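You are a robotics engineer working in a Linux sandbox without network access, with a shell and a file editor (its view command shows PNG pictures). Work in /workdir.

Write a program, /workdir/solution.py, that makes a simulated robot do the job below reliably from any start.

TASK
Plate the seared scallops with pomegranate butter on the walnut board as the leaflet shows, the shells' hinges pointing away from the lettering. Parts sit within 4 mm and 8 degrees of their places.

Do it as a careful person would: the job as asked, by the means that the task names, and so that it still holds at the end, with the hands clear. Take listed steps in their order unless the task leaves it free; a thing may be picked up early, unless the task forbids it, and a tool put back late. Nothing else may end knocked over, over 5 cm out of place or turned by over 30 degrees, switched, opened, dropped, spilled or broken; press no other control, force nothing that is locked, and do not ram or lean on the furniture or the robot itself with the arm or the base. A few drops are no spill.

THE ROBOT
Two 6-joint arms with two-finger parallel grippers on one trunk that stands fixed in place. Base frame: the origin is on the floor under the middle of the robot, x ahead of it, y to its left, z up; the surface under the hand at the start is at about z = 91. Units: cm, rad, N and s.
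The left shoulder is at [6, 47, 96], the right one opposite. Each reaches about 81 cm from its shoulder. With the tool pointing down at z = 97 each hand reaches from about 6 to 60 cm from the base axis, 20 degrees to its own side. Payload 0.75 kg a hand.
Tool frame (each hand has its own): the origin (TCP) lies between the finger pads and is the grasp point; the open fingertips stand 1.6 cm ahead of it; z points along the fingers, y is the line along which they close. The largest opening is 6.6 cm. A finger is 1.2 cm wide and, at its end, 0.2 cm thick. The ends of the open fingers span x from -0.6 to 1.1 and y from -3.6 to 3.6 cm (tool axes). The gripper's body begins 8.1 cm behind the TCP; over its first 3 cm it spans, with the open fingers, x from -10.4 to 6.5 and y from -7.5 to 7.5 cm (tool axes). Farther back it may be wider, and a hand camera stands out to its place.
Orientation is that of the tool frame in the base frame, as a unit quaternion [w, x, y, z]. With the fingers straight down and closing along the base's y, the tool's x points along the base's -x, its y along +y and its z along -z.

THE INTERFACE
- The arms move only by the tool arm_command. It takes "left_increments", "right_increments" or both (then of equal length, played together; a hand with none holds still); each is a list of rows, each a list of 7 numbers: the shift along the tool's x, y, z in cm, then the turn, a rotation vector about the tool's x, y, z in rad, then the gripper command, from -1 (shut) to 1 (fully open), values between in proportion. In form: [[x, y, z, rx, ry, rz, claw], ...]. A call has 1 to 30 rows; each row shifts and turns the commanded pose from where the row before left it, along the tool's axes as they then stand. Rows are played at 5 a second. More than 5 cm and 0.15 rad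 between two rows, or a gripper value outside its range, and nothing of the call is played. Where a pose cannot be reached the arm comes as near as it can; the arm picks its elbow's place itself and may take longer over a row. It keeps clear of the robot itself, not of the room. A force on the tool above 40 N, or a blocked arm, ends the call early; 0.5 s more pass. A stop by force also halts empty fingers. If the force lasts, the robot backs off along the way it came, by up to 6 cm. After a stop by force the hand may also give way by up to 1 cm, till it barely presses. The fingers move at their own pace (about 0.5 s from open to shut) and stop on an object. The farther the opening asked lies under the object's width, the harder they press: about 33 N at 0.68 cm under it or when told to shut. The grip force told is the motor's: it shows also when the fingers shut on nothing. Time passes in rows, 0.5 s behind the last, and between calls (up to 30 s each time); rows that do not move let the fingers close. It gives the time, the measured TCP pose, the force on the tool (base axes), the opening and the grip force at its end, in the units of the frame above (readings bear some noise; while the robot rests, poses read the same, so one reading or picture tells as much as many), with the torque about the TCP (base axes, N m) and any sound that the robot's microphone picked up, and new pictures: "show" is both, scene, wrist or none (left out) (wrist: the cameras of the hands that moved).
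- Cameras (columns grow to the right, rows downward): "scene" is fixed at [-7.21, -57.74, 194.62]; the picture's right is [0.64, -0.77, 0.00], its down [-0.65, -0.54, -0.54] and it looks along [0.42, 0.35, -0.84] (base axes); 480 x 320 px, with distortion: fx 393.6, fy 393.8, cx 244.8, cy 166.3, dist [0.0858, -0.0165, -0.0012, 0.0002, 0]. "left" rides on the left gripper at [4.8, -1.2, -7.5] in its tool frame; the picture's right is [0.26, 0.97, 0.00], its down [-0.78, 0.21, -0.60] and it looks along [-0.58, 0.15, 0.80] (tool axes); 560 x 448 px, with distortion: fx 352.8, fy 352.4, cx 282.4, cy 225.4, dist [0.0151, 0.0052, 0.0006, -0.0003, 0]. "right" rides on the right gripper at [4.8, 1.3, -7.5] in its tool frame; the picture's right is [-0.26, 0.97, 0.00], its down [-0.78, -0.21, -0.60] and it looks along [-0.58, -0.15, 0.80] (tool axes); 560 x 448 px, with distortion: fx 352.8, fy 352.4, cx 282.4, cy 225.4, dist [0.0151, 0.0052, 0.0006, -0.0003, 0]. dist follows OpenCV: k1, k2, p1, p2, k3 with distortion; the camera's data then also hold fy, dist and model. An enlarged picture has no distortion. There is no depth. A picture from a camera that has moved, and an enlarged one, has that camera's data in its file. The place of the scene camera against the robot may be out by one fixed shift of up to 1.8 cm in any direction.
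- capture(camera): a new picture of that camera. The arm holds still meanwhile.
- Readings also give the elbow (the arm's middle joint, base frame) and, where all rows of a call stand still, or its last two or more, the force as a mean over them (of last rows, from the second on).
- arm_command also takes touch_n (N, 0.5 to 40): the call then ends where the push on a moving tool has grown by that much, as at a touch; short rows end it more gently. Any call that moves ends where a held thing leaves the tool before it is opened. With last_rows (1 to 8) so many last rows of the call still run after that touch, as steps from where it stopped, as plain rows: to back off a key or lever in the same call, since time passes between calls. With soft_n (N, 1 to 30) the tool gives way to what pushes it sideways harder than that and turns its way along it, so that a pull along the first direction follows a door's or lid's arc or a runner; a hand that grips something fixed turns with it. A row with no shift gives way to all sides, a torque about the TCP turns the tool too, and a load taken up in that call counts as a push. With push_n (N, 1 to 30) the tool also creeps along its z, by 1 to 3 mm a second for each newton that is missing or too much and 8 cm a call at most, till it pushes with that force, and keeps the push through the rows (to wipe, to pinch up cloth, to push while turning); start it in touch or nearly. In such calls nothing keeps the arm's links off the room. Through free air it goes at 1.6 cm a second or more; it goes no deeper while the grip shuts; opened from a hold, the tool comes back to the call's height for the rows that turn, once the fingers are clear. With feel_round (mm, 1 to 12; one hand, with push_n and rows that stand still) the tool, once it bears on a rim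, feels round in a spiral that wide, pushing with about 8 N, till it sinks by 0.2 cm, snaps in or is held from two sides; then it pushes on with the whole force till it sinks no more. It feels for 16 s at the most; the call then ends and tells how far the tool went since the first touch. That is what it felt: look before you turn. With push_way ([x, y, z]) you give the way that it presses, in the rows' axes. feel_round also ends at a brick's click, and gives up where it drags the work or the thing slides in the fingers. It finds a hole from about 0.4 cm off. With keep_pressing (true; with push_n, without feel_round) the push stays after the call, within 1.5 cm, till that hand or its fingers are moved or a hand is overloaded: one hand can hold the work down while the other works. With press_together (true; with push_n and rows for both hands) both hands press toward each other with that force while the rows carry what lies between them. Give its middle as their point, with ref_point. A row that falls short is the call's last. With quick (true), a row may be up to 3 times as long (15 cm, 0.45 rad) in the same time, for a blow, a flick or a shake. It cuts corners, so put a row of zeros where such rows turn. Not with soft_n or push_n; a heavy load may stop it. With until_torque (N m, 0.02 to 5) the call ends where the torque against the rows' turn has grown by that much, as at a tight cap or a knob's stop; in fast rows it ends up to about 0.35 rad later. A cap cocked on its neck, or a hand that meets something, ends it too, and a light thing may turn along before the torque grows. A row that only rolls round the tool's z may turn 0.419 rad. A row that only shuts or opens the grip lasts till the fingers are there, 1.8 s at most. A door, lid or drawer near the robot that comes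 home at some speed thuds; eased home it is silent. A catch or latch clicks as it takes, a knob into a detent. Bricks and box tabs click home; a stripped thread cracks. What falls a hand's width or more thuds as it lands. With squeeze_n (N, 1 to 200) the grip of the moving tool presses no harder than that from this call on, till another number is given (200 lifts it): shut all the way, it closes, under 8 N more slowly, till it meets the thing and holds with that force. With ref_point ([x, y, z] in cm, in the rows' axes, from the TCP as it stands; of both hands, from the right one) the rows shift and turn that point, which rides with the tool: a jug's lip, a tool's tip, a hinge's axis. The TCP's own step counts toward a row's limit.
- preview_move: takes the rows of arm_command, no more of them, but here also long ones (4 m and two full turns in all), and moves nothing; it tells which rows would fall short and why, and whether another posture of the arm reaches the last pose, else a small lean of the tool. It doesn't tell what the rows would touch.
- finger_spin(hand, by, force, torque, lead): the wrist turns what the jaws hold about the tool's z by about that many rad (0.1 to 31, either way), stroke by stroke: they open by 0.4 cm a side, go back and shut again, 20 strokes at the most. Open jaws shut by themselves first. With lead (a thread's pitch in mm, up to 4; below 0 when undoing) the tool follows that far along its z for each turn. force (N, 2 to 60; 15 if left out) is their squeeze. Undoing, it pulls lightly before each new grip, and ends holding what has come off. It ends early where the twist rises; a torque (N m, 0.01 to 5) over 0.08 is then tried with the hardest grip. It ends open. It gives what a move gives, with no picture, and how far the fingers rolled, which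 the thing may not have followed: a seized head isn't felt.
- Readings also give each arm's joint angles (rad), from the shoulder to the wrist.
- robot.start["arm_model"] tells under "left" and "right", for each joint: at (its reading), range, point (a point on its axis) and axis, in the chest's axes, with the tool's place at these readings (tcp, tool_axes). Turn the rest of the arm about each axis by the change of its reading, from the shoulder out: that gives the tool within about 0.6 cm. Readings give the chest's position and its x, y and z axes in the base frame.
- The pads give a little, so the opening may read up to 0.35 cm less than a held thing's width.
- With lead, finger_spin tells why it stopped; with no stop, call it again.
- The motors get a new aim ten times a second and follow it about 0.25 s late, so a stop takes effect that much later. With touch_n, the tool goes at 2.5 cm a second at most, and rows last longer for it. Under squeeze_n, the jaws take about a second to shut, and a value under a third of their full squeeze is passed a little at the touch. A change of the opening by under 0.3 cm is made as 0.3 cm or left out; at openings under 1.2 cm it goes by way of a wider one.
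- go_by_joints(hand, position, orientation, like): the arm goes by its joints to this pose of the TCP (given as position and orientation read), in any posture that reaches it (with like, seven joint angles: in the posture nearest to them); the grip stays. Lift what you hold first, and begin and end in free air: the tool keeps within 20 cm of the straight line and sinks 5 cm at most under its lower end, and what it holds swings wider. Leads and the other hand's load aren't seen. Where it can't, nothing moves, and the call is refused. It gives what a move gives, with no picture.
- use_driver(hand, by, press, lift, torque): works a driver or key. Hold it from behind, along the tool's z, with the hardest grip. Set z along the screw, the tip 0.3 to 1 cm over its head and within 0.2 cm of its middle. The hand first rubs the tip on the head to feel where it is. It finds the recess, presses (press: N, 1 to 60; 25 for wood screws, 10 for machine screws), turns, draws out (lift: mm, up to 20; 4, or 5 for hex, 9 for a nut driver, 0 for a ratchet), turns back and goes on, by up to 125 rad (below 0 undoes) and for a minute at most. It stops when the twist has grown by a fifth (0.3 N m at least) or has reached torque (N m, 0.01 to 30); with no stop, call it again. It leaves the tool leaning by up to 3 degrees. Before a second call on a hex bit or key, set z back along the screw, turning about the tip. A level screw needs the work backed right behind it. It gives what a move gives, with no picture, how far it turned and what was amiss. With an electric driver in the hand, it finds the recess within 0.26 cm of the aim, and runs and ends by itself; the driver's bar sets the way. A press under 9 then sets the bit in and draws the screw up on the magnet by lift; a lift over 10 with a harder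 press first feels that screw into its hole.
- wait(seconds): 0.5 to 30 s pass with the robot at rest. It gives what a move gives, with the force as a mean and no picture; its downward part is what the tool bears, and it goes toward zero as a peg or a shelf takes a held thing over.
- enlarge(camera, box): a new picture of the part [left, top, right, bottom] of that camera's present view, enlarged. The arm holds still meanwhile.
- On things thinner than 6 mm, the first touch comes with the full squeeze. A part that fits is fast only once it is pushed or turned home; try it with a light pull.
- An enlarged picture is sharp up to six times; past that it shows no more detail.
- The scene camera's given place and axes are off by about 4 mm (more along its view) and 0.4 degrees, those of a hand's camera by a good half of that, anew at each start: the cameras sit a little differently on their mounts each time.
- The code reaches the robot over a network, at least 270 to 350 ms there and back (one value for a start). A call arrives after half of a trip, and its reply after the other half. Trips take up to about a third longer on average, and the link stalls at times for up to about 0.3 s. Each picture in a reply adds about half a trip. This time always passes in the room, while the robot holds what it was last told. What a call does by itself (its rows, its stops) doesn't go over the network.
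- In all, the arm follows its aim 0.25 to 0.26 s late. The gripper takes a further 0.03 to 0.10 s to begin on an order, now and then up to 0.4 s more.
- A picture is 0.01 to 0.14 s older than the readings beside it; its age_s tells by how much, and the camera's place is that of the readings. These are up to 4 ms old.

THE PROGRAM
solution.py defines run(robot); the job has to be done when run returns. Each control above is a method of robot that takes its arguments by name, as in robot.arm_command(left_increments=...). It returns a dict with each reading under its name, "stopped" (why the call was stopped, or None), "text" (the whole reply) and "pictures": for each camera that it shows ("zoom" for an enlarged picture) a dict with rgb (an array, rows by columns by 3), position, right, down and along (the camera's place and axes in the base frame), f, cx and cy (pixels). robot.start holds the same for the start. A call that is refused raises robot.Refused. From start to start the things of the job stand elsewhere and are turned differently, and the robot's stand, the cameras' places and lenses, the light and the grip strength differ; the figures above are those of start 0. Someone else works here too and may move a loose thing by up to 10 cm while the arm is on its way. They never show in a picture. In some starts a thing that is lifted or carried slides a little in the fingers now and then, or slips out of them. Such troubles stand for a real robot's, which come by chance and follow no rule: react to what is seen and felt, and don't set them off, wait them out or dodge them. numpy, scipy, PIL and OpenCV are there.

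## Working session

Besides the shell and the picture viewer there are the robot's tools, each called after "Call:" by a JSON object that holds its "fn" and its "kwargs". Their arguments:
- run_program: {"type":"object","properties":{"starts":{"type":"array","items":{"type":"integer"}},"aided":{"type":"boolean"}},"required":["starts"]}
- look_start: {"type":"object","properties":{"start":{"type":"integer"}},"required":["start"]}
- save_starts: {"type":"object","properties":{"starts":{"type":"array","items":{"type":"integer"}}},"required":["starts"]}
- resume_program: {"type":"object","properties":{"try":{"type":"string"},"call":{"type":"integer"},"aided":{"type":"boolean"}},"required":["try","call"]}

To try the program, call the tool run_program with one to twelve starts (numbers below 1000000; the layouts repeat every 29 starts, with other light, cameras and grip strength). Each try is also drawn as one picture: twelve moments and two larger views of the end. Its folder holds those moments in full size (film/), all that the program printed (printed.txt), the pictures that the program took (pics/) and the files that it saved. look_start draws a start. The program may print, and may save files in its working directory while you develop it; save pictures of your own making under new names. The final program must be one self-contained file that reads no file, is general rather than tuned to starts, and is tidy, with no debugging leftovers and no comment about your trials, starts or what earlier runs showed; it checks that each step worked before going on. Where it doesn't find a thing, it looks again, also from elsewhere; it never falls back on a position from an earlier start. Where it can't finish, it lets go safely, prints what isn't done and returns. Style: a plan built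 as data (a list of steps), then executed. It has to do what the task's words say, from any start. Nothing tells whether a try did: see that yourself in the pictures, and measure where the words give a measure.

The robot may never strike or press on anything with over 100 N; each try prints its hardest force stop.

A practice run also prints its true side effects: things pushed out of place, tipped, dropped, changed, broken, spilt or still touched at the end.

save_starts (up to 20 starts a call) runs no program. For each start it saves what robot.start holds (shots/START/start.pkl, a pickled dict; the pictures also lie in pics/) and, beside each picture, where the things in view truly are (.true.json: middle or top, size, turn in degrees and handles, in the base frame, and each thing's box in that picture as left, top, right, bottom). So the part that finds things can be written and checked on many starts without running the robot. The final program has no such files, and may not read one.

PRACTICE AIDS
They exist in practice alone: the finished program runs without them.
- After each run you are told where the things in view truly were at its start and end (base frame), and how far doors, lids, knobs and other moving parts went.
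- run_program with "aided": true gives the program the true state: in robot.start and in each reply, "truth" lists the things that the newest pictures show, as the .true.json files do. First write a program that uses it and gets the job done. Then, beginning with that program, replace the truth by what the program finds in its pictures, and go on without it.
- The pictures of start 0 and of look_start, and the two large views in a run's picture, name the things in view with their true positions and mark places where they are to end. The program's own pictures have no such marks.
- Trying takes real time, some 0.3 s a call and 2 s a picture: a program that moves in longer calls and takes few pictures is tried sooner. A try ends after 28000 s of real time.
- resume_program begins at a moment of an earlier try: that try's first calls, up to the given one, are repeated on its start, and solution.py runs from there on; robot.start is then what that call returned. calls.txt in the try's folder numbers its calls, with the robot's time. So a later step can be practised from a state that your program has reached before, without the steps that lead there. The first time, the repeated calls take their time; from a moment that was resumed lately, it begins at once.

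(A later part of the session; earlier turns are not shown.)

```bash
cd /workdir; ls; wc -l src/*.py; cat mk.sh; cat dev/trace.py; cat dev/x_drop.py
```

```text
__pycache__
ba2.py
bak
chk.py
dev
devlib.py
e1.py
e2.py
e3.py
e4.py
errm.py
fric.py
fric2.py
fric3.py
fric4.py
grid.py
mk.sh
mont.py
pics
runs
sfm.py
shots
solution.py
src
start0
truth.py
view
  181 src/10_geometry.py
  134 src/20_views.py
  132 src/30_calibrate.py
  243 src/35_things.py
  247 src/40_finding.py
  138 src/50_arm.py
  373 src/60_planning.py
  519 src/70_cook.py
 1967 total
#!/bin/sh
# mk.sh [extra dev files]: build solution.py for a development run
cd /workdir; cat src/*.py "$@" dev/logger.py > solution.py; python3 -m py_compile solution.py


# ---- development tracing (not part of the final program)
np.set_printoptions(precision=2, suppress=True, linewidth=200)
import os as _os
_os.makedirs('fits', exist_ok=True)
_SUM = []; _print = print
def print(*a, **k):
    if a and isinstance(a[0], str) and a[0].startswith(('Trying', 'Stopping', 'Not done')): _SUM.append('[%d] ' % DEV.n + a[0].split('; the commanded')[0].replace('Trying again: ', ''))
    _print(*a, **k)
def note(*a): print('[%d]' % DEV.n, *[np.round(x, 1) if isinstance(x, np.ndarray) else x for x in a], flush=True)
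_measure = measure; _nfit = [0]; _FITS = []
def measure(kind, guess, views, *a, **k):
    import sys
    f = _measure(kind, guess, views, *a, **k); _nfit[0] += 1; who = sys._getframe(1).f_code.co_name
    i = 1
    while who in ('confirm', 'confirm_unmoved', '<genexpr>', '<listcomp>', '<dictcomp>', 'measure_at_rest'): i += 1; who = sys._getframe(i).f_code.co_name
    d = (apply(f.pose, [0, 0, 0]) - guess[:3, 3]) * 10; r = np.degrees(rotvec(f.pose[:3, :3] @ guess[:3, :3].T))
    lk = likeness(kind, f.pose, views[0], a[1] if len(a) > 1 else ()) if 0 < len(views) < 5 else -1
    print('    fit%d %s %s at %s d %s r %s tilt %.1f share %.2f n %d like %.2f' % (_nfit[0], who, kind.name, f.pose[:3, 3], d.round(1), r.round(1), np.degrees(tilt_of(f.pose)), f.share, f.count, lk))
    _FITS.append(dict(n=_nfit[0], who=who, kind=kind.name, guess=guess, pose=f.pose, views=[(v.call, v.hand) for v in views], spread=a[0], others=[(t.kind.name, t.pose) for t in a[1]], rest=a[2:],
                      eyes={v.hand: (v.eye.mount, v.eye.seat, v.eye.calibration.values, v.eye.counter) for v in views}))
    _pickle.dump(_FITS, open('fits.pkl', 'wb'))
    if len(views) < 5:
        i = 0; tr = {id(t[1]): t[1:] for t in getattr(f, 'traces', [])}
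        for j, v in enumerate(views):
            im = v.rgb[..., ::-1].copy()
            if id(v) in tr:
                _, p, fo, _, w = tr[id(v)]
                for a_, b_, g in zip(v.project(apply(f.pose, p)), fo, f.close[i:i + len(p)]):
                    cv2.circle(im, tuple(b_.round().astype(int)), 1, (0, 255, 0) if g else (0, 0, 255), -1); cv2.circle(im, tuple(a_.round().astype(int)), 0, (255, 0, 0))
                i += len(p)
            cv2.imwrite('fits/%03d_%d_%s.jpg' % (_nfit[0], j, who), im)
    return f
def _confirm(s, thing, views, spread, method=None, load=(), _c=Cook.confirm):
    return _c(s, thing, views, spread, method or measure, load)
Cook.confirm = _confirm
def _traced(cls, name, before=None, after=None):
    f = getattr(cls, name)
    def g(s, *a, **k):
        if before: before(s, *a, **k)
        r = f(s, *a, **k)
        if after: after(s, r, *a, **k)
        return r
    setattr(cls, name, g)
_traced(Arm, 'look', None, lambda s, r: setattr(r, 'call', DEV.n))
def _desc(hand, T): return 'at %s span %d h %d t %d' % (T[:3, 3].round(1), np.linalg.norm(T[:3, 3] - 20 * T[:3, 2] - SHOULDER[hand]), np.degrees(np.arctan2(-T[1, 0], -T[0, 0])), np.degrees(np.arcsin(-T[2, 0])))
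_traced(Cook, 'carry', lambda s, t, l: note('carry', t.kind.name, l.hand, _desc(l.hand, t.pose @ l.held), '->', _desc(l.hand, l.goal @ l.held)))
_traced(Cook, 'draw_out', lambda s, t, *a: note('draw out', t.pose[:3, 3]))
_traced(Cook, 'find_again', lambda s, t: note('find again', t.kind.name), None)
_traced(Arm, 'set_fingers', None, lambda s, r, o, f: note('fingers', round(o, 2), '->', s.width, s.reply[s.hand + '_grasp_force']) if o == 0 else None)
_LAST = {}
_traced(Arm, 'close_in', None, lambda s, r, T, p, *a: _LAST.update(T=T, miss=s.miss(T, p), h=apply(s.tool, p)[2] - apply(T, p)[2]))
_traced(Arm, 'sink', None, lambda s, r, z, p: note('  sink: miss before %.1f at height %.1f; err' % (_LAST['miss'] * 10, _LAST['h'] * 10), (apply(s.tool, p) - apply(_LAST['T'], p)) * 10))


def _truth():
    for n, k, r in DEV.log[::-1]:
        if 'truth' in r and r.get('pictures'): return r['truth']
    return []
_NAMES = {'walnut serving board': 'board', 'shell dish': 'shell', 'seared king scallop': 'scallop', 'pomegranate butter pat': 'pat', 'pomegranate jelly cup': 'cup', 'lemon half': 'lemon'}
def _report(T, near=None):
    b = [t for t in T if t['name'] == 'walnut serving board']
    if not b: return
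    B = flat(*b[0]['centre'][:2], 91, np.radians(b[0]['yaw']))
    for t in T:
        if t['name'] in _NAMES and t is not b[0]:
            p = apply(inv(B), t['centre'])
            if t['name'] == 'shell dish': p = p - 0.29 * rot_z(np.radians(t['yaw'] - b[0]['yaw']))[:, 1]
            site = min(RECESSES, key=lambda s: np.hypot(*(p[:2] - RECESSES[s][:2]))); d = p[:2] - RECESSES[site][:2]
            if np.hypot(*d) < 3 and near in (None, site):
                print('  TRUE', site, _NAMES[t['name']], 'off mm', (d * 10).round(1), 'foot/top', np.array(t['foot_top_z']) - 91, 'yaw', t['yaw'] - b[0]['yaw'], 'tilt', t['tilt'])
_SEEN = {}; _N = Counter()
_traced(Cook, 'carry', lambda s, *a: _N.update(['carry']))
def _insp(s, r, top):
    for step in PLAN:
        for t in s.room.of(step.kind):
            o = inv(s.seat(step)) @ t.pose
            if apart(t.pose, top.pose) < 2 and np.linalg.norm(o[:2, 3]) < 2:
                note('seen', step.site, t.kind.name, o[:3, 3] * 10, 'tilt %.1f' % np.degrees(tilt_of(o)), '' if t.kind.round else 'yaw %.1f' % np.degrees(yaw_of(o)))
                _SEEN[step.site, t.kind.name] = np.linalg.norm(o[:2, 3]) * 10, ('' if t.kind.round else '/%.0f' % np.degrees(yaw_of(o))) + ('' if tilt_of(o) < .01 else 't%.0f' % np.degrees(tilt_of(o)))
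                if t is top: site = step.site; _report(_truth(), site)
_traced(Cook, 'inspect', None, _insp)
_traced(Cook, 'review', lambda s: note('REVIEW'))
_traced(Cook, 'tour', lambda s: (note('TOUR'), DEV.n and _SUM.append('[%d] tour' % DEV.n)))
_traced(Cook, 'size_up', None, lambda s, r, t: note('sized up', t.kind.name, t.pose[:3, 3], 'tilt %.1f yaw %.1f' % tuple(np.degrees([tilt_of(t.pose), yaw_of(t.pose)]))))
_run0 = run
def run(robot):
    _run0(robot); print('=== END')
    print(' ' * 3000 + 'SUMMARY carries %d' % _N['carry'], 'last seen:', *['%s %.1f%s' % (k[1][:3], v[0], v[1]) for k, v in sorted(_SEEN.items())]); print(*[l for l in _SUM], sep='\n'); T = robot.capture(camera='scene').get('truth')
    if T: _report(T)


_traced(Calibrator, 'solve', None, lambda s, r: note('calibrated: used %.2f board %.2f n %d' % (s.debug[1].mean(), (s.debug[0] > 92).mean(), len(s.debug[0])), np.percentile(s.debug[2].min(0), [50, 90]).round(2).tolist()))


def topple(cook, thing, rotation, height, rng):
    """dev: take a thing, turn it over in the air and drop it at a free place"""
    kind = thing.kind
    takes = {k: v for k, v in cook.planner.takes(thing).items() if k[1] >= 30}
    if not takes: return None
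    key = min(takes, key=lambda k: takes[k][0] - k[1] / 20); way = takes[key][1]
    leg = Leg(key[0], grasp(kind, *way), grasp(kind, *way[:3]), None, None); arm = cook.arms[leg.hand]
    places = [p for p, f in cook.planner.free_places(Thing(SHELL, pose())) if f is None] or [p for p, f in cook.planner.free_places(thing) if f is None]
    places.sort(key=lambda p: np.linalg.norm(p - thing.pose[:3, 3]) + rng.uniform(0, 15))
    for p in places:
        for h in rng.permutation(np.arange(0, 360, 15)):
            R = pointing(h, way[1] - rotation)
            for up in np.arange(0, 6, 1.0):
                T = pose(p + UP * (max(kind.radius, kind.height / 2) + height + up) - R @ PAD, R)
                if cook.planner.effort(leg.hand, T, 6.0, (thing,)) < 4: break
            else: continue
            cook.take(thing, leg); cook.room.things.remove(thing); cook.back_off(arm, cook.load(thing))
            q = arm.eye.calibration.joints(T)
            cook.move(arm, raised(arm.hand, q, 4), cook.load(thing)); arm.travel(q)
            arm.set_fingers(min(OPEN, GRIPS[kind].opening + 0.5), 5); arm.lift(7)
            note('dropped', kind.name, 'at', p, 'turned', rotation, 'from', height + up)
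            return p
def run(robot):
    cook = Cook(robot); cook.get_ready(); rng = np.random.default_rng(int(robot.start['left_position'][0] * 100)); out = []
    todo = [cook.room.of(k)[i] for k, i in ((LEMON, 0), (CUP, 0), (SCALLOP, 0), (PAT, 0), (SCALLOP, 1), (PAT, 1))]
    for thing in todo:
        try:
            p = topple(cook, thing, rng.uniform(70, 100), rng.uniform(0.5, 2), rng)
            if p is None: continue
            far = cook.look_at(p, 15, 3)
            T = [t for v in far for t in DEV.log[v.call][2].get('truth', []) if _NAMES.get(t['name'], '-') in thing.kind.name.split() and t.get('tilt', 0) > 35 or _NAMES.get(t['name'], '-') in thing.kind.name.split() and np.linalg.norm(np.array(t['centre'][:2]) - p[:2]) < 3]
            t = min(T, key=lambda t: np.linalg.norm(np.array(t['centre']) - p), default=None)
            _SUM.append('%s %s' % (thing.kind.name, t and {k: t[k] for k in t if k not in ('box', 'name', 'size')}) + ' dropped at %s' % p)
            if t is None: continue
            near = cook.look_at(np.array(t['centre']), 8, 3)
            out.append(dict(kind=thing.kind.name, truth=t, at=p, far=[(v.call, v.hand) for v in far], near=[(v.call, v.hand) for v in near], others=[(o.kind.name, o.pose) for o in cook.room.things], room_near=cook.room.near))
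            cook.room.things.append(Thing(CUP, flat(*t['centre'][:2], TABLE)))
        except Trouble as e:
            print('Trying again', e); cook.let_go()
    tour = cook.tour()
    _pickle.dump(dict(cases=out, tour=[(v.call, v.hand) for v in tour], eyes={h: (e.mount, e.seat, e.calibration.values, e.counter) for h, e in cook.eyes.items()}), open('x.pkl', 'wb'))
    print(' ' * 3000, *_SUM, sep='\n')
```

```bash
cd /workdir; cat src/70_cook.py
```

```text
# ---------------------------------------------------------------- the job

@dataclass(frozen=True)
class Step:
    """Bring a thing of some kind to a site of the board, onto the thing that is there."""
    kind: Kind
    site: str
    onto: Kind


PLAN = ([Step(SHELL, site, BOARD) for site in SHELL_SITES]
        + [Step(SCALLOP, site, SHELL) for site in SHELL_SITES]
        + [Step(PAT, site, SCALLOP) for site in SHELL_SITES]
        + [Step(CUP, "jelly cup", BOARD), Step(LEMON, "lemon half", BOARD)])
NEEDED = Counter(step.kind for step in PLAN)

# Poses as x, y, z, heading, tilt. They differ much in the wrist's angles, which the calibration needs.
SURVEY = {"left": [(30, 2, 110, -75, 22), (37, 7, 109, -45, 14), (28, 14, 112, -15, 0), (40, 22, 109, -15, 0),
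                   (27, 30, 112, 5, -8), (40, 36, 110, 40, -10), (26, 44, 112, -10, -10), (39, 48, 110, -70, -12),
                   (27, 58, 112, 10, -10), (40, 62, 110, -20, -14), (34, 56, 110, 80, 5), (42, 50, 110, 0, -20)],
          "right": [(20, -32, 114, 5, -5), (23, -20, 113, -15, -5), (24, -22, 112, 80, 0), (26, -8, 112, 10, 0),
                    (30, -6, 109, -70, 0), (34, -9, 109, -35, 0), (30, 2, 109, 55, 18), (36, -5, 109, 20, 12),
                    (22, -3, 110, -5, 0), (28, -10, 111, -100, -5)]}
PARK = {"left": (24, 52, 115, 10, 0), "right": (16, -38, 116, 30, 0)}
LIKELY = {LEAFLET: 0.8, BOARD: 0.3, TRAY: 0.3, SLATE: 0.3, SHELL: 0.45, SCALLOP: 0.35, PAT: 0.38, CUP: 0.18, LEMON: 0.33,
          **dict.fromkeys(TOPPLED, 0.3)}
STACK = {BOARD: 0.0, SHELL: BOWL_FLOOR, SCALLOP: BOWL_FLOOR + SCALLOP.height}
NEAR, FAR = 8.0, 15.0
STRAY = np.radians(0.6)
AIMED_AT, ALLOWED = (0.24, np.radians(5.5)), (0.34, np.radians(7.5))
TRIES, FUSSY_TRIES = 14, 6


class Lost(Trouble):
    """A thing is not where it was."""

    def __init__(self, thing):
        super().__init__(f"the {thing.kind.name} is not where it was")
        self.thing = thing


def in_the_way(thing, kind, z):
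    """Whether a known thing keeps one of some kind from standing in its place at a height."""
    if thing.kind is LEAFLET or thing.kind.upright is kind:
        return True
    if thing.kind is SHELL:
        return kind not in (SCALLOP, PAT, BOARD)
    return thing.kind in GRIPS and kind is not BOARD and thing.pose[2, 3] + thing.kind.height > z + 0.6


def joints_at(hand, x, y, z, heading, tilt):
    return joints_for(hand, pose((x, y, z), pointing(heading, tilt)))


class Cook:
    def __init__(self, robot):
        self.arms = {hand: Arm(robot, hand) for hand in HANDS}
        self.eyes = {hand: arm.eye for hand, arm in self.arms.items()}
        self.room = Room()
        self.planner = Planner(self.room, self.eyes)
        self.calibrator = Calibrator(self.eyes)
        self.turns = itertools.cycle((0, 15, -15))
        self.unsure = []       # things that have to be looked for before the work goes on
        self.out = None        # the hand that is not parked
        self.upset = False     # whether that hand was broken off in the midst of something
        self.gripped = None    # the tool's pose in the frame of the thing that it holds, as the fingers closed
        self.held = None       # the same as last seen

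    # ------------------------------------------------------------ looking

    def tour(self):
        """Pictures of the whole counter from well above it; each further tour takes them from other angles."""
        self.use("right")
        views, turn = [], next(self.turns)
        for hand in HANDS:
            arm = self.use(hand)
            arm.opening = OPEN
            for x, y, z, heading, tilt in SURVEY[hand]:
                for q in (joints_at(hand, x, y, z, heading + more, tilt) for more in (turn, 0)):
                    if self.clearance(arm, q) > 1.9:
                        self.move(arm, q)
                        views.append(arm.look())
                        break
        self.move(arm, joints_at("right", *SURVEY["right"][3]))
        self.use(None)
        return views

    def get_ready(self):
        """Calibrate the arms and map the counter, with more pictures if the first ones don't suffice."""
        for tours_left in (2, 1, 0):
            try:
                self.calibrate(self.tour())
                self.survey(self.calibrator.views)
                if all(len(self.room.of(kind)) == count for kind, count in NEEDED.items()):
                    break
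            except Trouble:
                if not tours_left:
                    raise

    def calibrate(self, views):
        for hand, eye in self.eyes.items():
            seat_camera(eye, [view for view in views if view.hand == hand])
        for view in views:
            view.settle()
            self.calibrator.add(view)
        self.calibrator.solve()

    def survey(self, views):
        room, chart = self.room, Map()
        room.things = []
        room.near, far = chart.counter_edges(views)
        allowed = (chart.grid[..., 0] > room.near) & (chart.grid[..., 0] < far)
        for kind in KINDS[1:]:
            known = [thing for thing in room.things if in_the_way(thing, kind, TABLE + kind.foot)]
            found = chart.spot(kind, views, TABLE + kind.foot, allowed & ~chart.inside(known), known, NEEDED.get(kind, 1))
            room.things += [Thing(kind, T) for score, T in found if score > LIKELY[kind]]
            if kind in (LEAFLET, BOARD) and not room.of(kind):
                raise Trouble(f"the {kind.name} was not found")
        rail = Thing(RAIL, flat(far, room.things[0].pose[1, 3], TABLE))
        rail.pose = measure(RAIL, rail.pose, views, [1, 1e-3, 1e-3, 1e-5, 1e-5, 0.02], room.things, (1, 0.5, 0.25, 0.15)).pose
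        for thing in room.things:
            if thing.kind.edges:
                spread = LOOSE if thing.kind is PAT else STANDING
                thing.pose = measure_at_rest(thing.kind, thing.pose, views, spread, room.others(thing), WIDE[1:]).pose
        room.things.append(rail)

    def confirm(self, thing, views, spread, method=measure, load=()):
        """The pose that close views show of a thing which should be near its known one."""
        others = self.room.others(thing) + list(load)
        fit = method(thing.kind, thing.pose, views, spread, others, CLOSE)
        alike = max(np.nan_to_num([likeness(thing.kind, fit.pose, view, others) for view in views], nan=1.0), default=1.0)
        in_sight = fit.count >= (60 if thing.kind is BOARD else 20)
        if (fit.share < 0.3 or fit.share + alike < 0.75) if in_sight else alike < 0.3:
            raise Lost(thing)
        return fit.pose

    def confirm_unmoved(self, thing, view, load=()):
        """One view can mend a pose a little, but can't tell where a thing has been moved to.

        A thing that was missed before and then found in the same place is merely hard to see there.
        """
        with suppress(Lost):
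            seen = self.confirm(thing, [view], FIXED if thing.kind is BOARD else KNOWN, load=load)
            if np.linalg.norm(seen[:3, 3] - thing.pose[:3, 3]) < 0.33:
                return seen
        if thing.missed_at is not None and apart(thing.missed_at, thing.pose) < 0.2:
            return thing.pose
        thing.missed_at = thing.pose
        raise Lost(thing)

    def vantage(self, arm, point, distance, taken=()):
        """Joints from which a hand sees a point well, and otherwise than from those already taken."""
        options = []
        for heading, tilt, more in itertools.product(range(0, 360, 20), (-25, -12, 0, 12, 25, 38), (0, 3, 6)):
            R = pointing(heading, tilt)
            T = pose(point - R @ [0.6 * (NEAR - distance), 0, distance + more], R)
            q = arm.eye.calibration.joints(T)
            if reachable(arm.hand, links(arm.hand, q)[2]) and reachable(arm.hand, T):
                eye = apply(T, arm.eye.seat[:3, 3])
                alike = sum(max(0, 1 - np.linalg.norm(eye - view.camera[:3, 3]) / 9) for view in taken)
                options.append((0.3 * np.linalg.norm(q - arm.q) + ((tilt + 12) / 45) ** 2 + 0.08 * more + 3 * alike, q, T))
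        for _, q, T in sorted(options, key=lambda option: option[0]):
            if self.room.travel_gap(arm.hand, T, OPEN) > 1.5:
                return q
        return None

    def look_at(self, point, distance, count):
        """Pictures of a point from several sides."""
        for hand in sorted(HANDS, key=lambda hand: lever(hand, point) - 10 * (hand == self.out)):
            views = []
            for _ in range(count):
                q = self.vantage(self.arms[hand], point, distance, views)
                if q is None:
                    break
                arm = self.use(hand)
                arm.opening = OPEN
                self.move(arm, q)
                views.append(arm.look())
            if views:
                return views
        return []

    def pick_out(self, thing, views):
        """Where and how the views may show a thing, apart from the others that are known: (kind, pose), likeliest first."""
        room, chart, upright = self.room, Map(), thing.kind.upright
        counter = (chart.grid[..., 0] > room.near) & (chart.grid[..., 0] < room.of(RAIL)[0].pose[0, 3])
        found = []
        for kind in [upright] + [kind for kind in TOPPLED if kind.upright is upright]:
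            places = []
            for z in [kind.foot] + [foot for foot in kind.feet if foot >= BOARD.height]:
                known = [other for other in room.others(thing) if in_the_way(other, upright, TABLE + z)]
                places += chart.spot(kind, views, TABLE + z, counter & ~chart.inside(known), known, 1)
            score, T = max(places, key=lambda place: place[0], default=(0, None))
            found.append((score - LIKELY[kind], kind, T))
        return [(kind, T) for lead, kind, T in sorted(found, key=lambda place: -place[0]) if lead > 0]

    def size_up(self, thing):
        """Measure from close by a thing whose place is roughly known; tells whether it is there."""
        views = self.look_at(apply(thing.pose, [0, 0, thing.kind.height / 2]), FAR if thing.kind is BOARD else NEAR, 3)
        options = [(*measure_anew(kind, T, views, self.room.others(thing)), kind)
                   for kind, T in [(thing.kind, thing.pose), *self.pick_out(thing, views)] if views]
        _, fit, kind = max(options, key=lambda option: option[0], default=(0, None, None))
        if fit:
            thing.kind, thing.pose = kind, fit.pose
        return fit is not None

    def locate(self, thing, views):
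        """Whether views from afar show a thing, and a look from close by bears them out."""
        tried = []
        for kind, T in self.pick_out(thing, views):
            if all(apart(T, other) > 3 for other in tried):
                tried.append(T)
                thing.kind, thing.pose = kind, T
                if self.size_up(thing):
                    return True
        return False

    def search(self, kind):
        """Look over the whole counter for a thing that is missing."""
        views, thing = self.tour(), Thing(kind, pose())
        self.room.things.append(thing)
        if not self.locate(thing, views):
            self.room.things.remove(thing)
            raise Trouble(f"a {kind.name} is nowhere to be seen")

    def find_again(self, thing):
        """Look round its last place for a thing, then over the whole counter; forget it if it does not show."""
        last = flat(*thing.pose[:2, 3], min(thing.pose[2, 3], TABLE + BOARD.height), yaw_of(thing.pose))
        riders = self.room.on_top_of(thing) if thing.kind is BOARD else []
        thing.pose, thing.role = last, None
        near = self.size_up(thing) if thing.kind is BOARD else self.locate(thing, self.look_at(last[:3, 3], FAR, 3))
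        if near or self.locate(thing, self.tour()):
            for rider in riders:
                rider.pose = thing.pose @ inv(last) @ rider.pose
        elif thing.kind is BOARD:
            thing.pose = last
            raise Lost(thing)
        else:
            self.room.things.remove(thing)

    # ------------------------------------------------------------ moving

    def use(self, hand):
        """Park the arm that is out, unless it is the one wanted."""
        if self.out not in (None, hand):
            self.move(self.arms[self.out], joints_at(self.out, *PARK[self.out]))
        self.out = hand
        return self.arms.get(hand)

    def clearance(self, arm, q, load=None):
        return self.room.travel_gap(arm.hand, arm.eye.calibration.tool(q), max(arm.width, arm.opening), load)

    def move(self, arm, goal, load=None):
        home = joints_at(arm.hand, *PARK[arm.hand])
        way, speed = find_way(arm.hand, arm.q, goal, home, lambda q: self.clearance(arm, q, load))
        arm.travel(*way, speed=speed)

    def headroom(self, arm, q, least, load):
        """How high the shoulder should raise the hand: until it is clear, or would only come nearer to something."""
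        gaps = {}
        for height in np.arange(least, 13):
            gaps[height] = self.clearance(arm, raised(arm.hand, q, height), load)
            if gaps[height] > 1.4 or gaps[height] < min(max(gaps.values()) - 0.1, 0.5):
                break
        return max(gaps, key=lambda height: gaps[height] - 0.03 * height)

    def come_down(self, arm, target, point, pause, aim, load=None):
        """Bring a point of the tool over its place in a target pose, which aim(view) mends at the height of a pause.

        Returns the target and the point as they were last aimed.
        """
        for _ in range(3):
            goal = arm.eye.calibration.joints(target)
            height = self.headroom(arm, goal, pause + 2, load)
            self.move(arm, raised(arm.hand, goal, height), load)
            arm.close_in(target, point, height - 1, 0.4, STRAY)
            arm.close_in(target, point, pause, 0.25, STRAY)
            arm.rebase(SHOULDER_ONLY * FRICTION)
            target, point = aim(arm.look())
            twist = rotvec(arm.eye.calibration.tool(arm.landing(apply(target, point)[2], point))[:3, :3].T @ target[:3, :3])
            if arm.miss(target, point) < 0.7 and np.linalg.norm(twist * [1, 1, 0.3]) < np.radians(3):
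                return target, point
            arm.lift(height - pause)
        raise Trouble(f"the {arm.hand} hand does not settle on its aim")

    def back_off(self, arm, load=None):
        arm.lift(self.headroom(arm, arm.q, 3.5, load))

    # ------------------------------------------------------------ handling

    def reach_for(self, arm, thing, held, point, pause):
        """Bring the tool to a pose in the frame of a thing, which is looked at on the way."""

        def aim(view):
            thing.pose = self.confirm_unmoved(thing, view)
            return thing.pose @ held, point

        target, _ = self.come_down(arm, thing.pose @ held, point, pause, aim)
        if arm.miss(target, point) > 0.2:
            arm.close_in(target, point, pause, 0.2)
        arm.close_in(target, point, 0.7, 0.12)
        arm.sink(apply(target, point)[2], point)

    def draw_out(self, shell, hand, T, shift):
        """Shift a shell with the fingertips in its bowl."""
        arm = self.use(hand)
        self.unsure = [shell]
        arm.set_fingers(NARROW, 20)
        self.reach_for(arm, shell, inv(shell.pose) @ T, TIP, 2.5)
        arm.slide(shift)
        shell.pose = shifted(shell.pose, shift * (1 - BOWL_PLAY / np.linalg.norm(shift)))
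        self.back_off(arm)
        if self.size_up(shell):
            self.unsure = []

    def feel_for(self, arm, thing, view):
        """Note how far a thing has slid down in the fingers, or swung about them."""
        if not self.holds(arm, thing):
            raise Trouble(f"the {thing.kind.name} has slipped out")
        T, swing = view.tool @ inv(self.gripped), GRIPS[thing.kind].swing
        spread = [0.02 + swing / 2, 0.02 + swing / 2, 0.4, swing, swing, swing / 5]
        fits = {drop: measure(thing.kind, shifted(T, -UP * drop), [view], spread, (), CLOSE) for drop in (0, 0.6, 1.2)}
        fit = fits[max(fits, key=lambda drop: fits[drop].share - 0.15 * (drop > 0))]
        if fit.share > 0.5:
            self.held = inv(fit.pose) @ view.tool

    def take(self, thing, leg):
        """Close the fingers on a thing, which centres and squares it between them."""
        arm, grip = self.use(leg.hand), GRIPS[thing.kind]
        arm.set_fingers(grip.opening, 20)
        self.reach_for(arm, thing, leg.taken, PAD, thing.kind.height - grip.tips + 0.7)
        arm.set_fingers(0, grip.force)
        off = inv(thing.pose @ leg.held) @ arm.tool
        self.held = self.gripped = leg.held @ pose(off[:3, 3] * [1, 0, 1], rot_y(rotvec(off[:3, :3])[1]))
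        if not self.holds(arm, thing):
            raise Trouble(f"the fingers did not close on the {thing.kind.name}")

    @staticmethod
    def holds(arm, thing):
        return arm.opening == 0 and abs(arm.width - GRIPS[thing.kind].width) < 0.7

    def load(self, thing):
        return apply(inv(self.held), np.concatenate(thing.kind.solids)[::2])

    def put(self, arm, thing, goal, base):
        """Set the held thing down at a goal, if its base is still there."""

        def aim(view):
            self.feel_for(arm, thing, view)
            if base and base.kind.edges:
                self.confirm_unmoved(base, view, [Thing(thing.kind, view.tool @ inv(self.held))])
            return goal @ self.held, inv(self.held)[:3, 3]

        self.back_off(arm, self.load(thing))
        target, foot = self.come_down(arm, goal @ self.held, inv(self.held)[:3, 3], 2.0, aim, self.load(thing))
        arm.close_in(target, foot, 0.85 if base and base.kind is BOARD else 0.5, 0.05)
        arm.sink(goal[2, 3] + 0.08, foot)
        arm.set_fingers(GRIPS[thing.kind].opening, GRIPS[thing.kind].force)

    def carry(self, thing, leg):
        """Take a thing and set it down; if that fails while it is still held, put it back."""
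        arm = self.arms[leg.hand]
        self.unsure = [thing]
        self.take(thing, leg)
        thing.role = None
        self.room.things.remove(thing)
        try:
            self.put(arm, thing, leg.goal, leg.base)
        except Trouble:
            if self.holds(arm, thing):
                self.put(arm, thing, thing.pose, None)
            raise
        finally:
            thing.pose = arm.tool @ inv(self.held)
            self.room.things.append(thing)
        self.back_off(arm)
        if not thing.kind.fall:
            thing.pose = flat(*thing.pose[:2, 3], leg.goal[2, 3], yaw_of(thing.pose))
            self.inspect(thing)
            self.unsure = []

    def let_go(self):
        """Free the hand that is out, whatever it was doing."""
        if self.out:
            arm = self.arms[self.out]
            arm.set_fingers(max(arm.opening, min(arm.width + 1.2, OPEN)), 20)
            if arm.tool[2, 3] < TABLE + 12:
                self.back_off(arm)
        self.upset = False

    # ------------------------------------------------------------ the steps

    def placed(self, kind, site):
        return next((thing for thing in self.room.of(kind) if kind is BOARD or thing.role == site), None)

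    def undone(self):
        return [step for step in PLAN if not self.placed(step.kind, step.site)]

    def seat(self, step):
        board = self.room.of(BOARD)[0]
        return shifted(board.pose @ pose(SEATS[step.site]), UP * STACK[step.onto])

    def goal(self, step):
        """The place of a step's thing: on its base, midway between the middles of that and of its site."""
        seat, base = self.seat(step), self.placed(step.onto, step.site)
        if base and base.kind is not BOARD:
            seat[:2, 3] = (seat[:2, 3] + base.pose[:2, 3]) / 2
        return seat

    def aim_for(self, thing, step):
        """Where to set a thing down: a little past its goal if it has just missed that, as part of a miss recurs."""
        goal = self.goal(step)
        if apart(thing.pose, goal) < 0.5:
            goal[:2, 3] += 0.4 * (goal[:2, 3] - thing.pose[:2, 3])
        return goal

    def in_place(self, thing, step, limits):
        """Whether a thing lies within the limits of both its site and its base."""
        off, base = inv(self.seat(step)) @ thing.pose, self.placed(step.onto, step.site)
        shift = max(np.linalg.norm(off[:2, 3]), apart(thing.pose, base.pose) if base and base.kind is not BOARD else 0)
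        turn = max(tilt_of(off), 0 if thing.kind.round else abs(yaw_of(off)))
        return shift < limits[0] and abs(off[2, 3]) < 0.3 and turn < limits[1]

    def choose(self, step):
        """The loose thing that lies at this step's site, or else suits it best with an eye on the steps to come."""
        loose = [thing for thing in self.room.of(step.kind) if thing.role is None]
        nearest = min(loose, key=lambda thing: apart(thing.pose, self.goal(step)))
        if len(loose) == 1 or apart(nearest.pose, self.goal(step)) < SHELL.radius + step.kind.radius:
            return nearest
        steps = [s for s in self.undone() if s.kind is step.kind and self.placed(s.onto, s.site)][:len(loose)]
        takes = [self.planner.takes(thing) for thing in loose]
        stops = [self.planner.last_stop(nearest, self.goal(s), self.placed(s.onto, s.site)) for s in steps]
        costs = [[min(easiest(ways, stop.stances)[0], 9) for ways in takes] for stop in stops]
        order = min(itertools.permutations(range(len(loose)), len(steps)), key=lambda o: sum(c[i] for c, i in zip(costs, o)))
        return loose[order[0]]

    def inspect(self, top):
        """Measure a thing, what it lies on and the board, and note what has left its place."""
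        room, board = self.room, self.room.of(BOARD)[0]
        views = self.look_at(apply(top.pose, [0, 0, top.kind.height / 2]), NEAR, 2)
        if top in room.on_top_of(board):
            board.pose = levelled(self.confirm(board, views, FIXED))
        top.pose = self.confirm(top, views, LOOSE * 0.5, measure_at_rest)
        for step in PLAN:
            thing = self.placed(step.kind, step.site)
            if thing and apart(thing.pose, top.pose) < 2:
                if thing is not top:
                    thing.pose = self.confirm(thing, views, LOOSE * 0.3, measure_at_rest)
                if not self.in_place(thing, step, ALLOWED):
                    thing.role = None

    def advance(self, step, limits):
        """Make one move toward a step's end."""
        if all(thing.role for thing in self.room.things if thing.kind.upright is step.kind):
            self.search(step.kind)
        thing = next((thing for thing in self.room.things if thing.kind.fall), None) or self.choose(step)
        if thing.kind is step.kind and self.in_place(thing, step, limits):
            thing.role = step.site
        elif obstacle := self.planner.obstacle(thing):
            self.carry(obstacle, self.planner.aside(obstacle, thing))
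        elif thing.kind.fall:
            self.carry(thing, self.planner.upending(thing))
        elif self.planner.hemmed_in(thing):
            self.draw_out(thing, *self.planner.drag(thing))
        else:
            self.carry(thing, self.planner.route(thing, self.aim_for(thing, step), self.placed(step.onto, step.site)))

    def persist(self, action, *arguments):
        """Do something once the hand is free and all is where it is thought to be; after a mishap, note what is not."""
        try:
            if self.upset:
                self.let_go()
            while self.unsure:
                self.find_again(self.unsure[-1])
                self.unsure.pop()
            action(*arguments)
        except Trouble as trouble:
            print(f"Trying again: {trouble}.")
            self.upset = True
            if isinstance(trouble, Lost) and trouble.thing not in self.unsure:
                self.unsure.append(trouble.thing)

    def work(self):
        """Go on with the first step that is not done, until none is left."""
        tries = Counter()
        while self.undone():
            step = self.undone()[0]
            tries[step] += 1
            if tries[step] > TRIES:
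                raise Trouble(f"the {step.kind.name} does not get to its place")
            self.persist(self.advance, step, AIMED_AT if tries[step] < FUSSY_TRIES else ALLOWED)

    def review(self):
        """Look at the top of each site once more."""
        for step in {step.site: step for step in PLAN}.values():
            thing = self.placed(step.kind, step.site)
            if thing:
                self.persist(self.inspect, thing)
        self.persist(self.use, None)


def run(robot):
    cook = Cook(robot)
    try:
        cook.get_ready()
        for _ in range(3):
            cook.work()
            cook.review()
            if not (cook.undone() or cook.upset):
                break
    except (Trouble, robot.Refused) as trouble:
        print(f"Stopping: {trouble}.")
        with suppress(Trouble, robot.Refused):
            cook.let_go()
            cook.use(None)
    for step in cook.undone():
        print(f"Not done: the {step.kind.name} at the place of {step.site}.")
```

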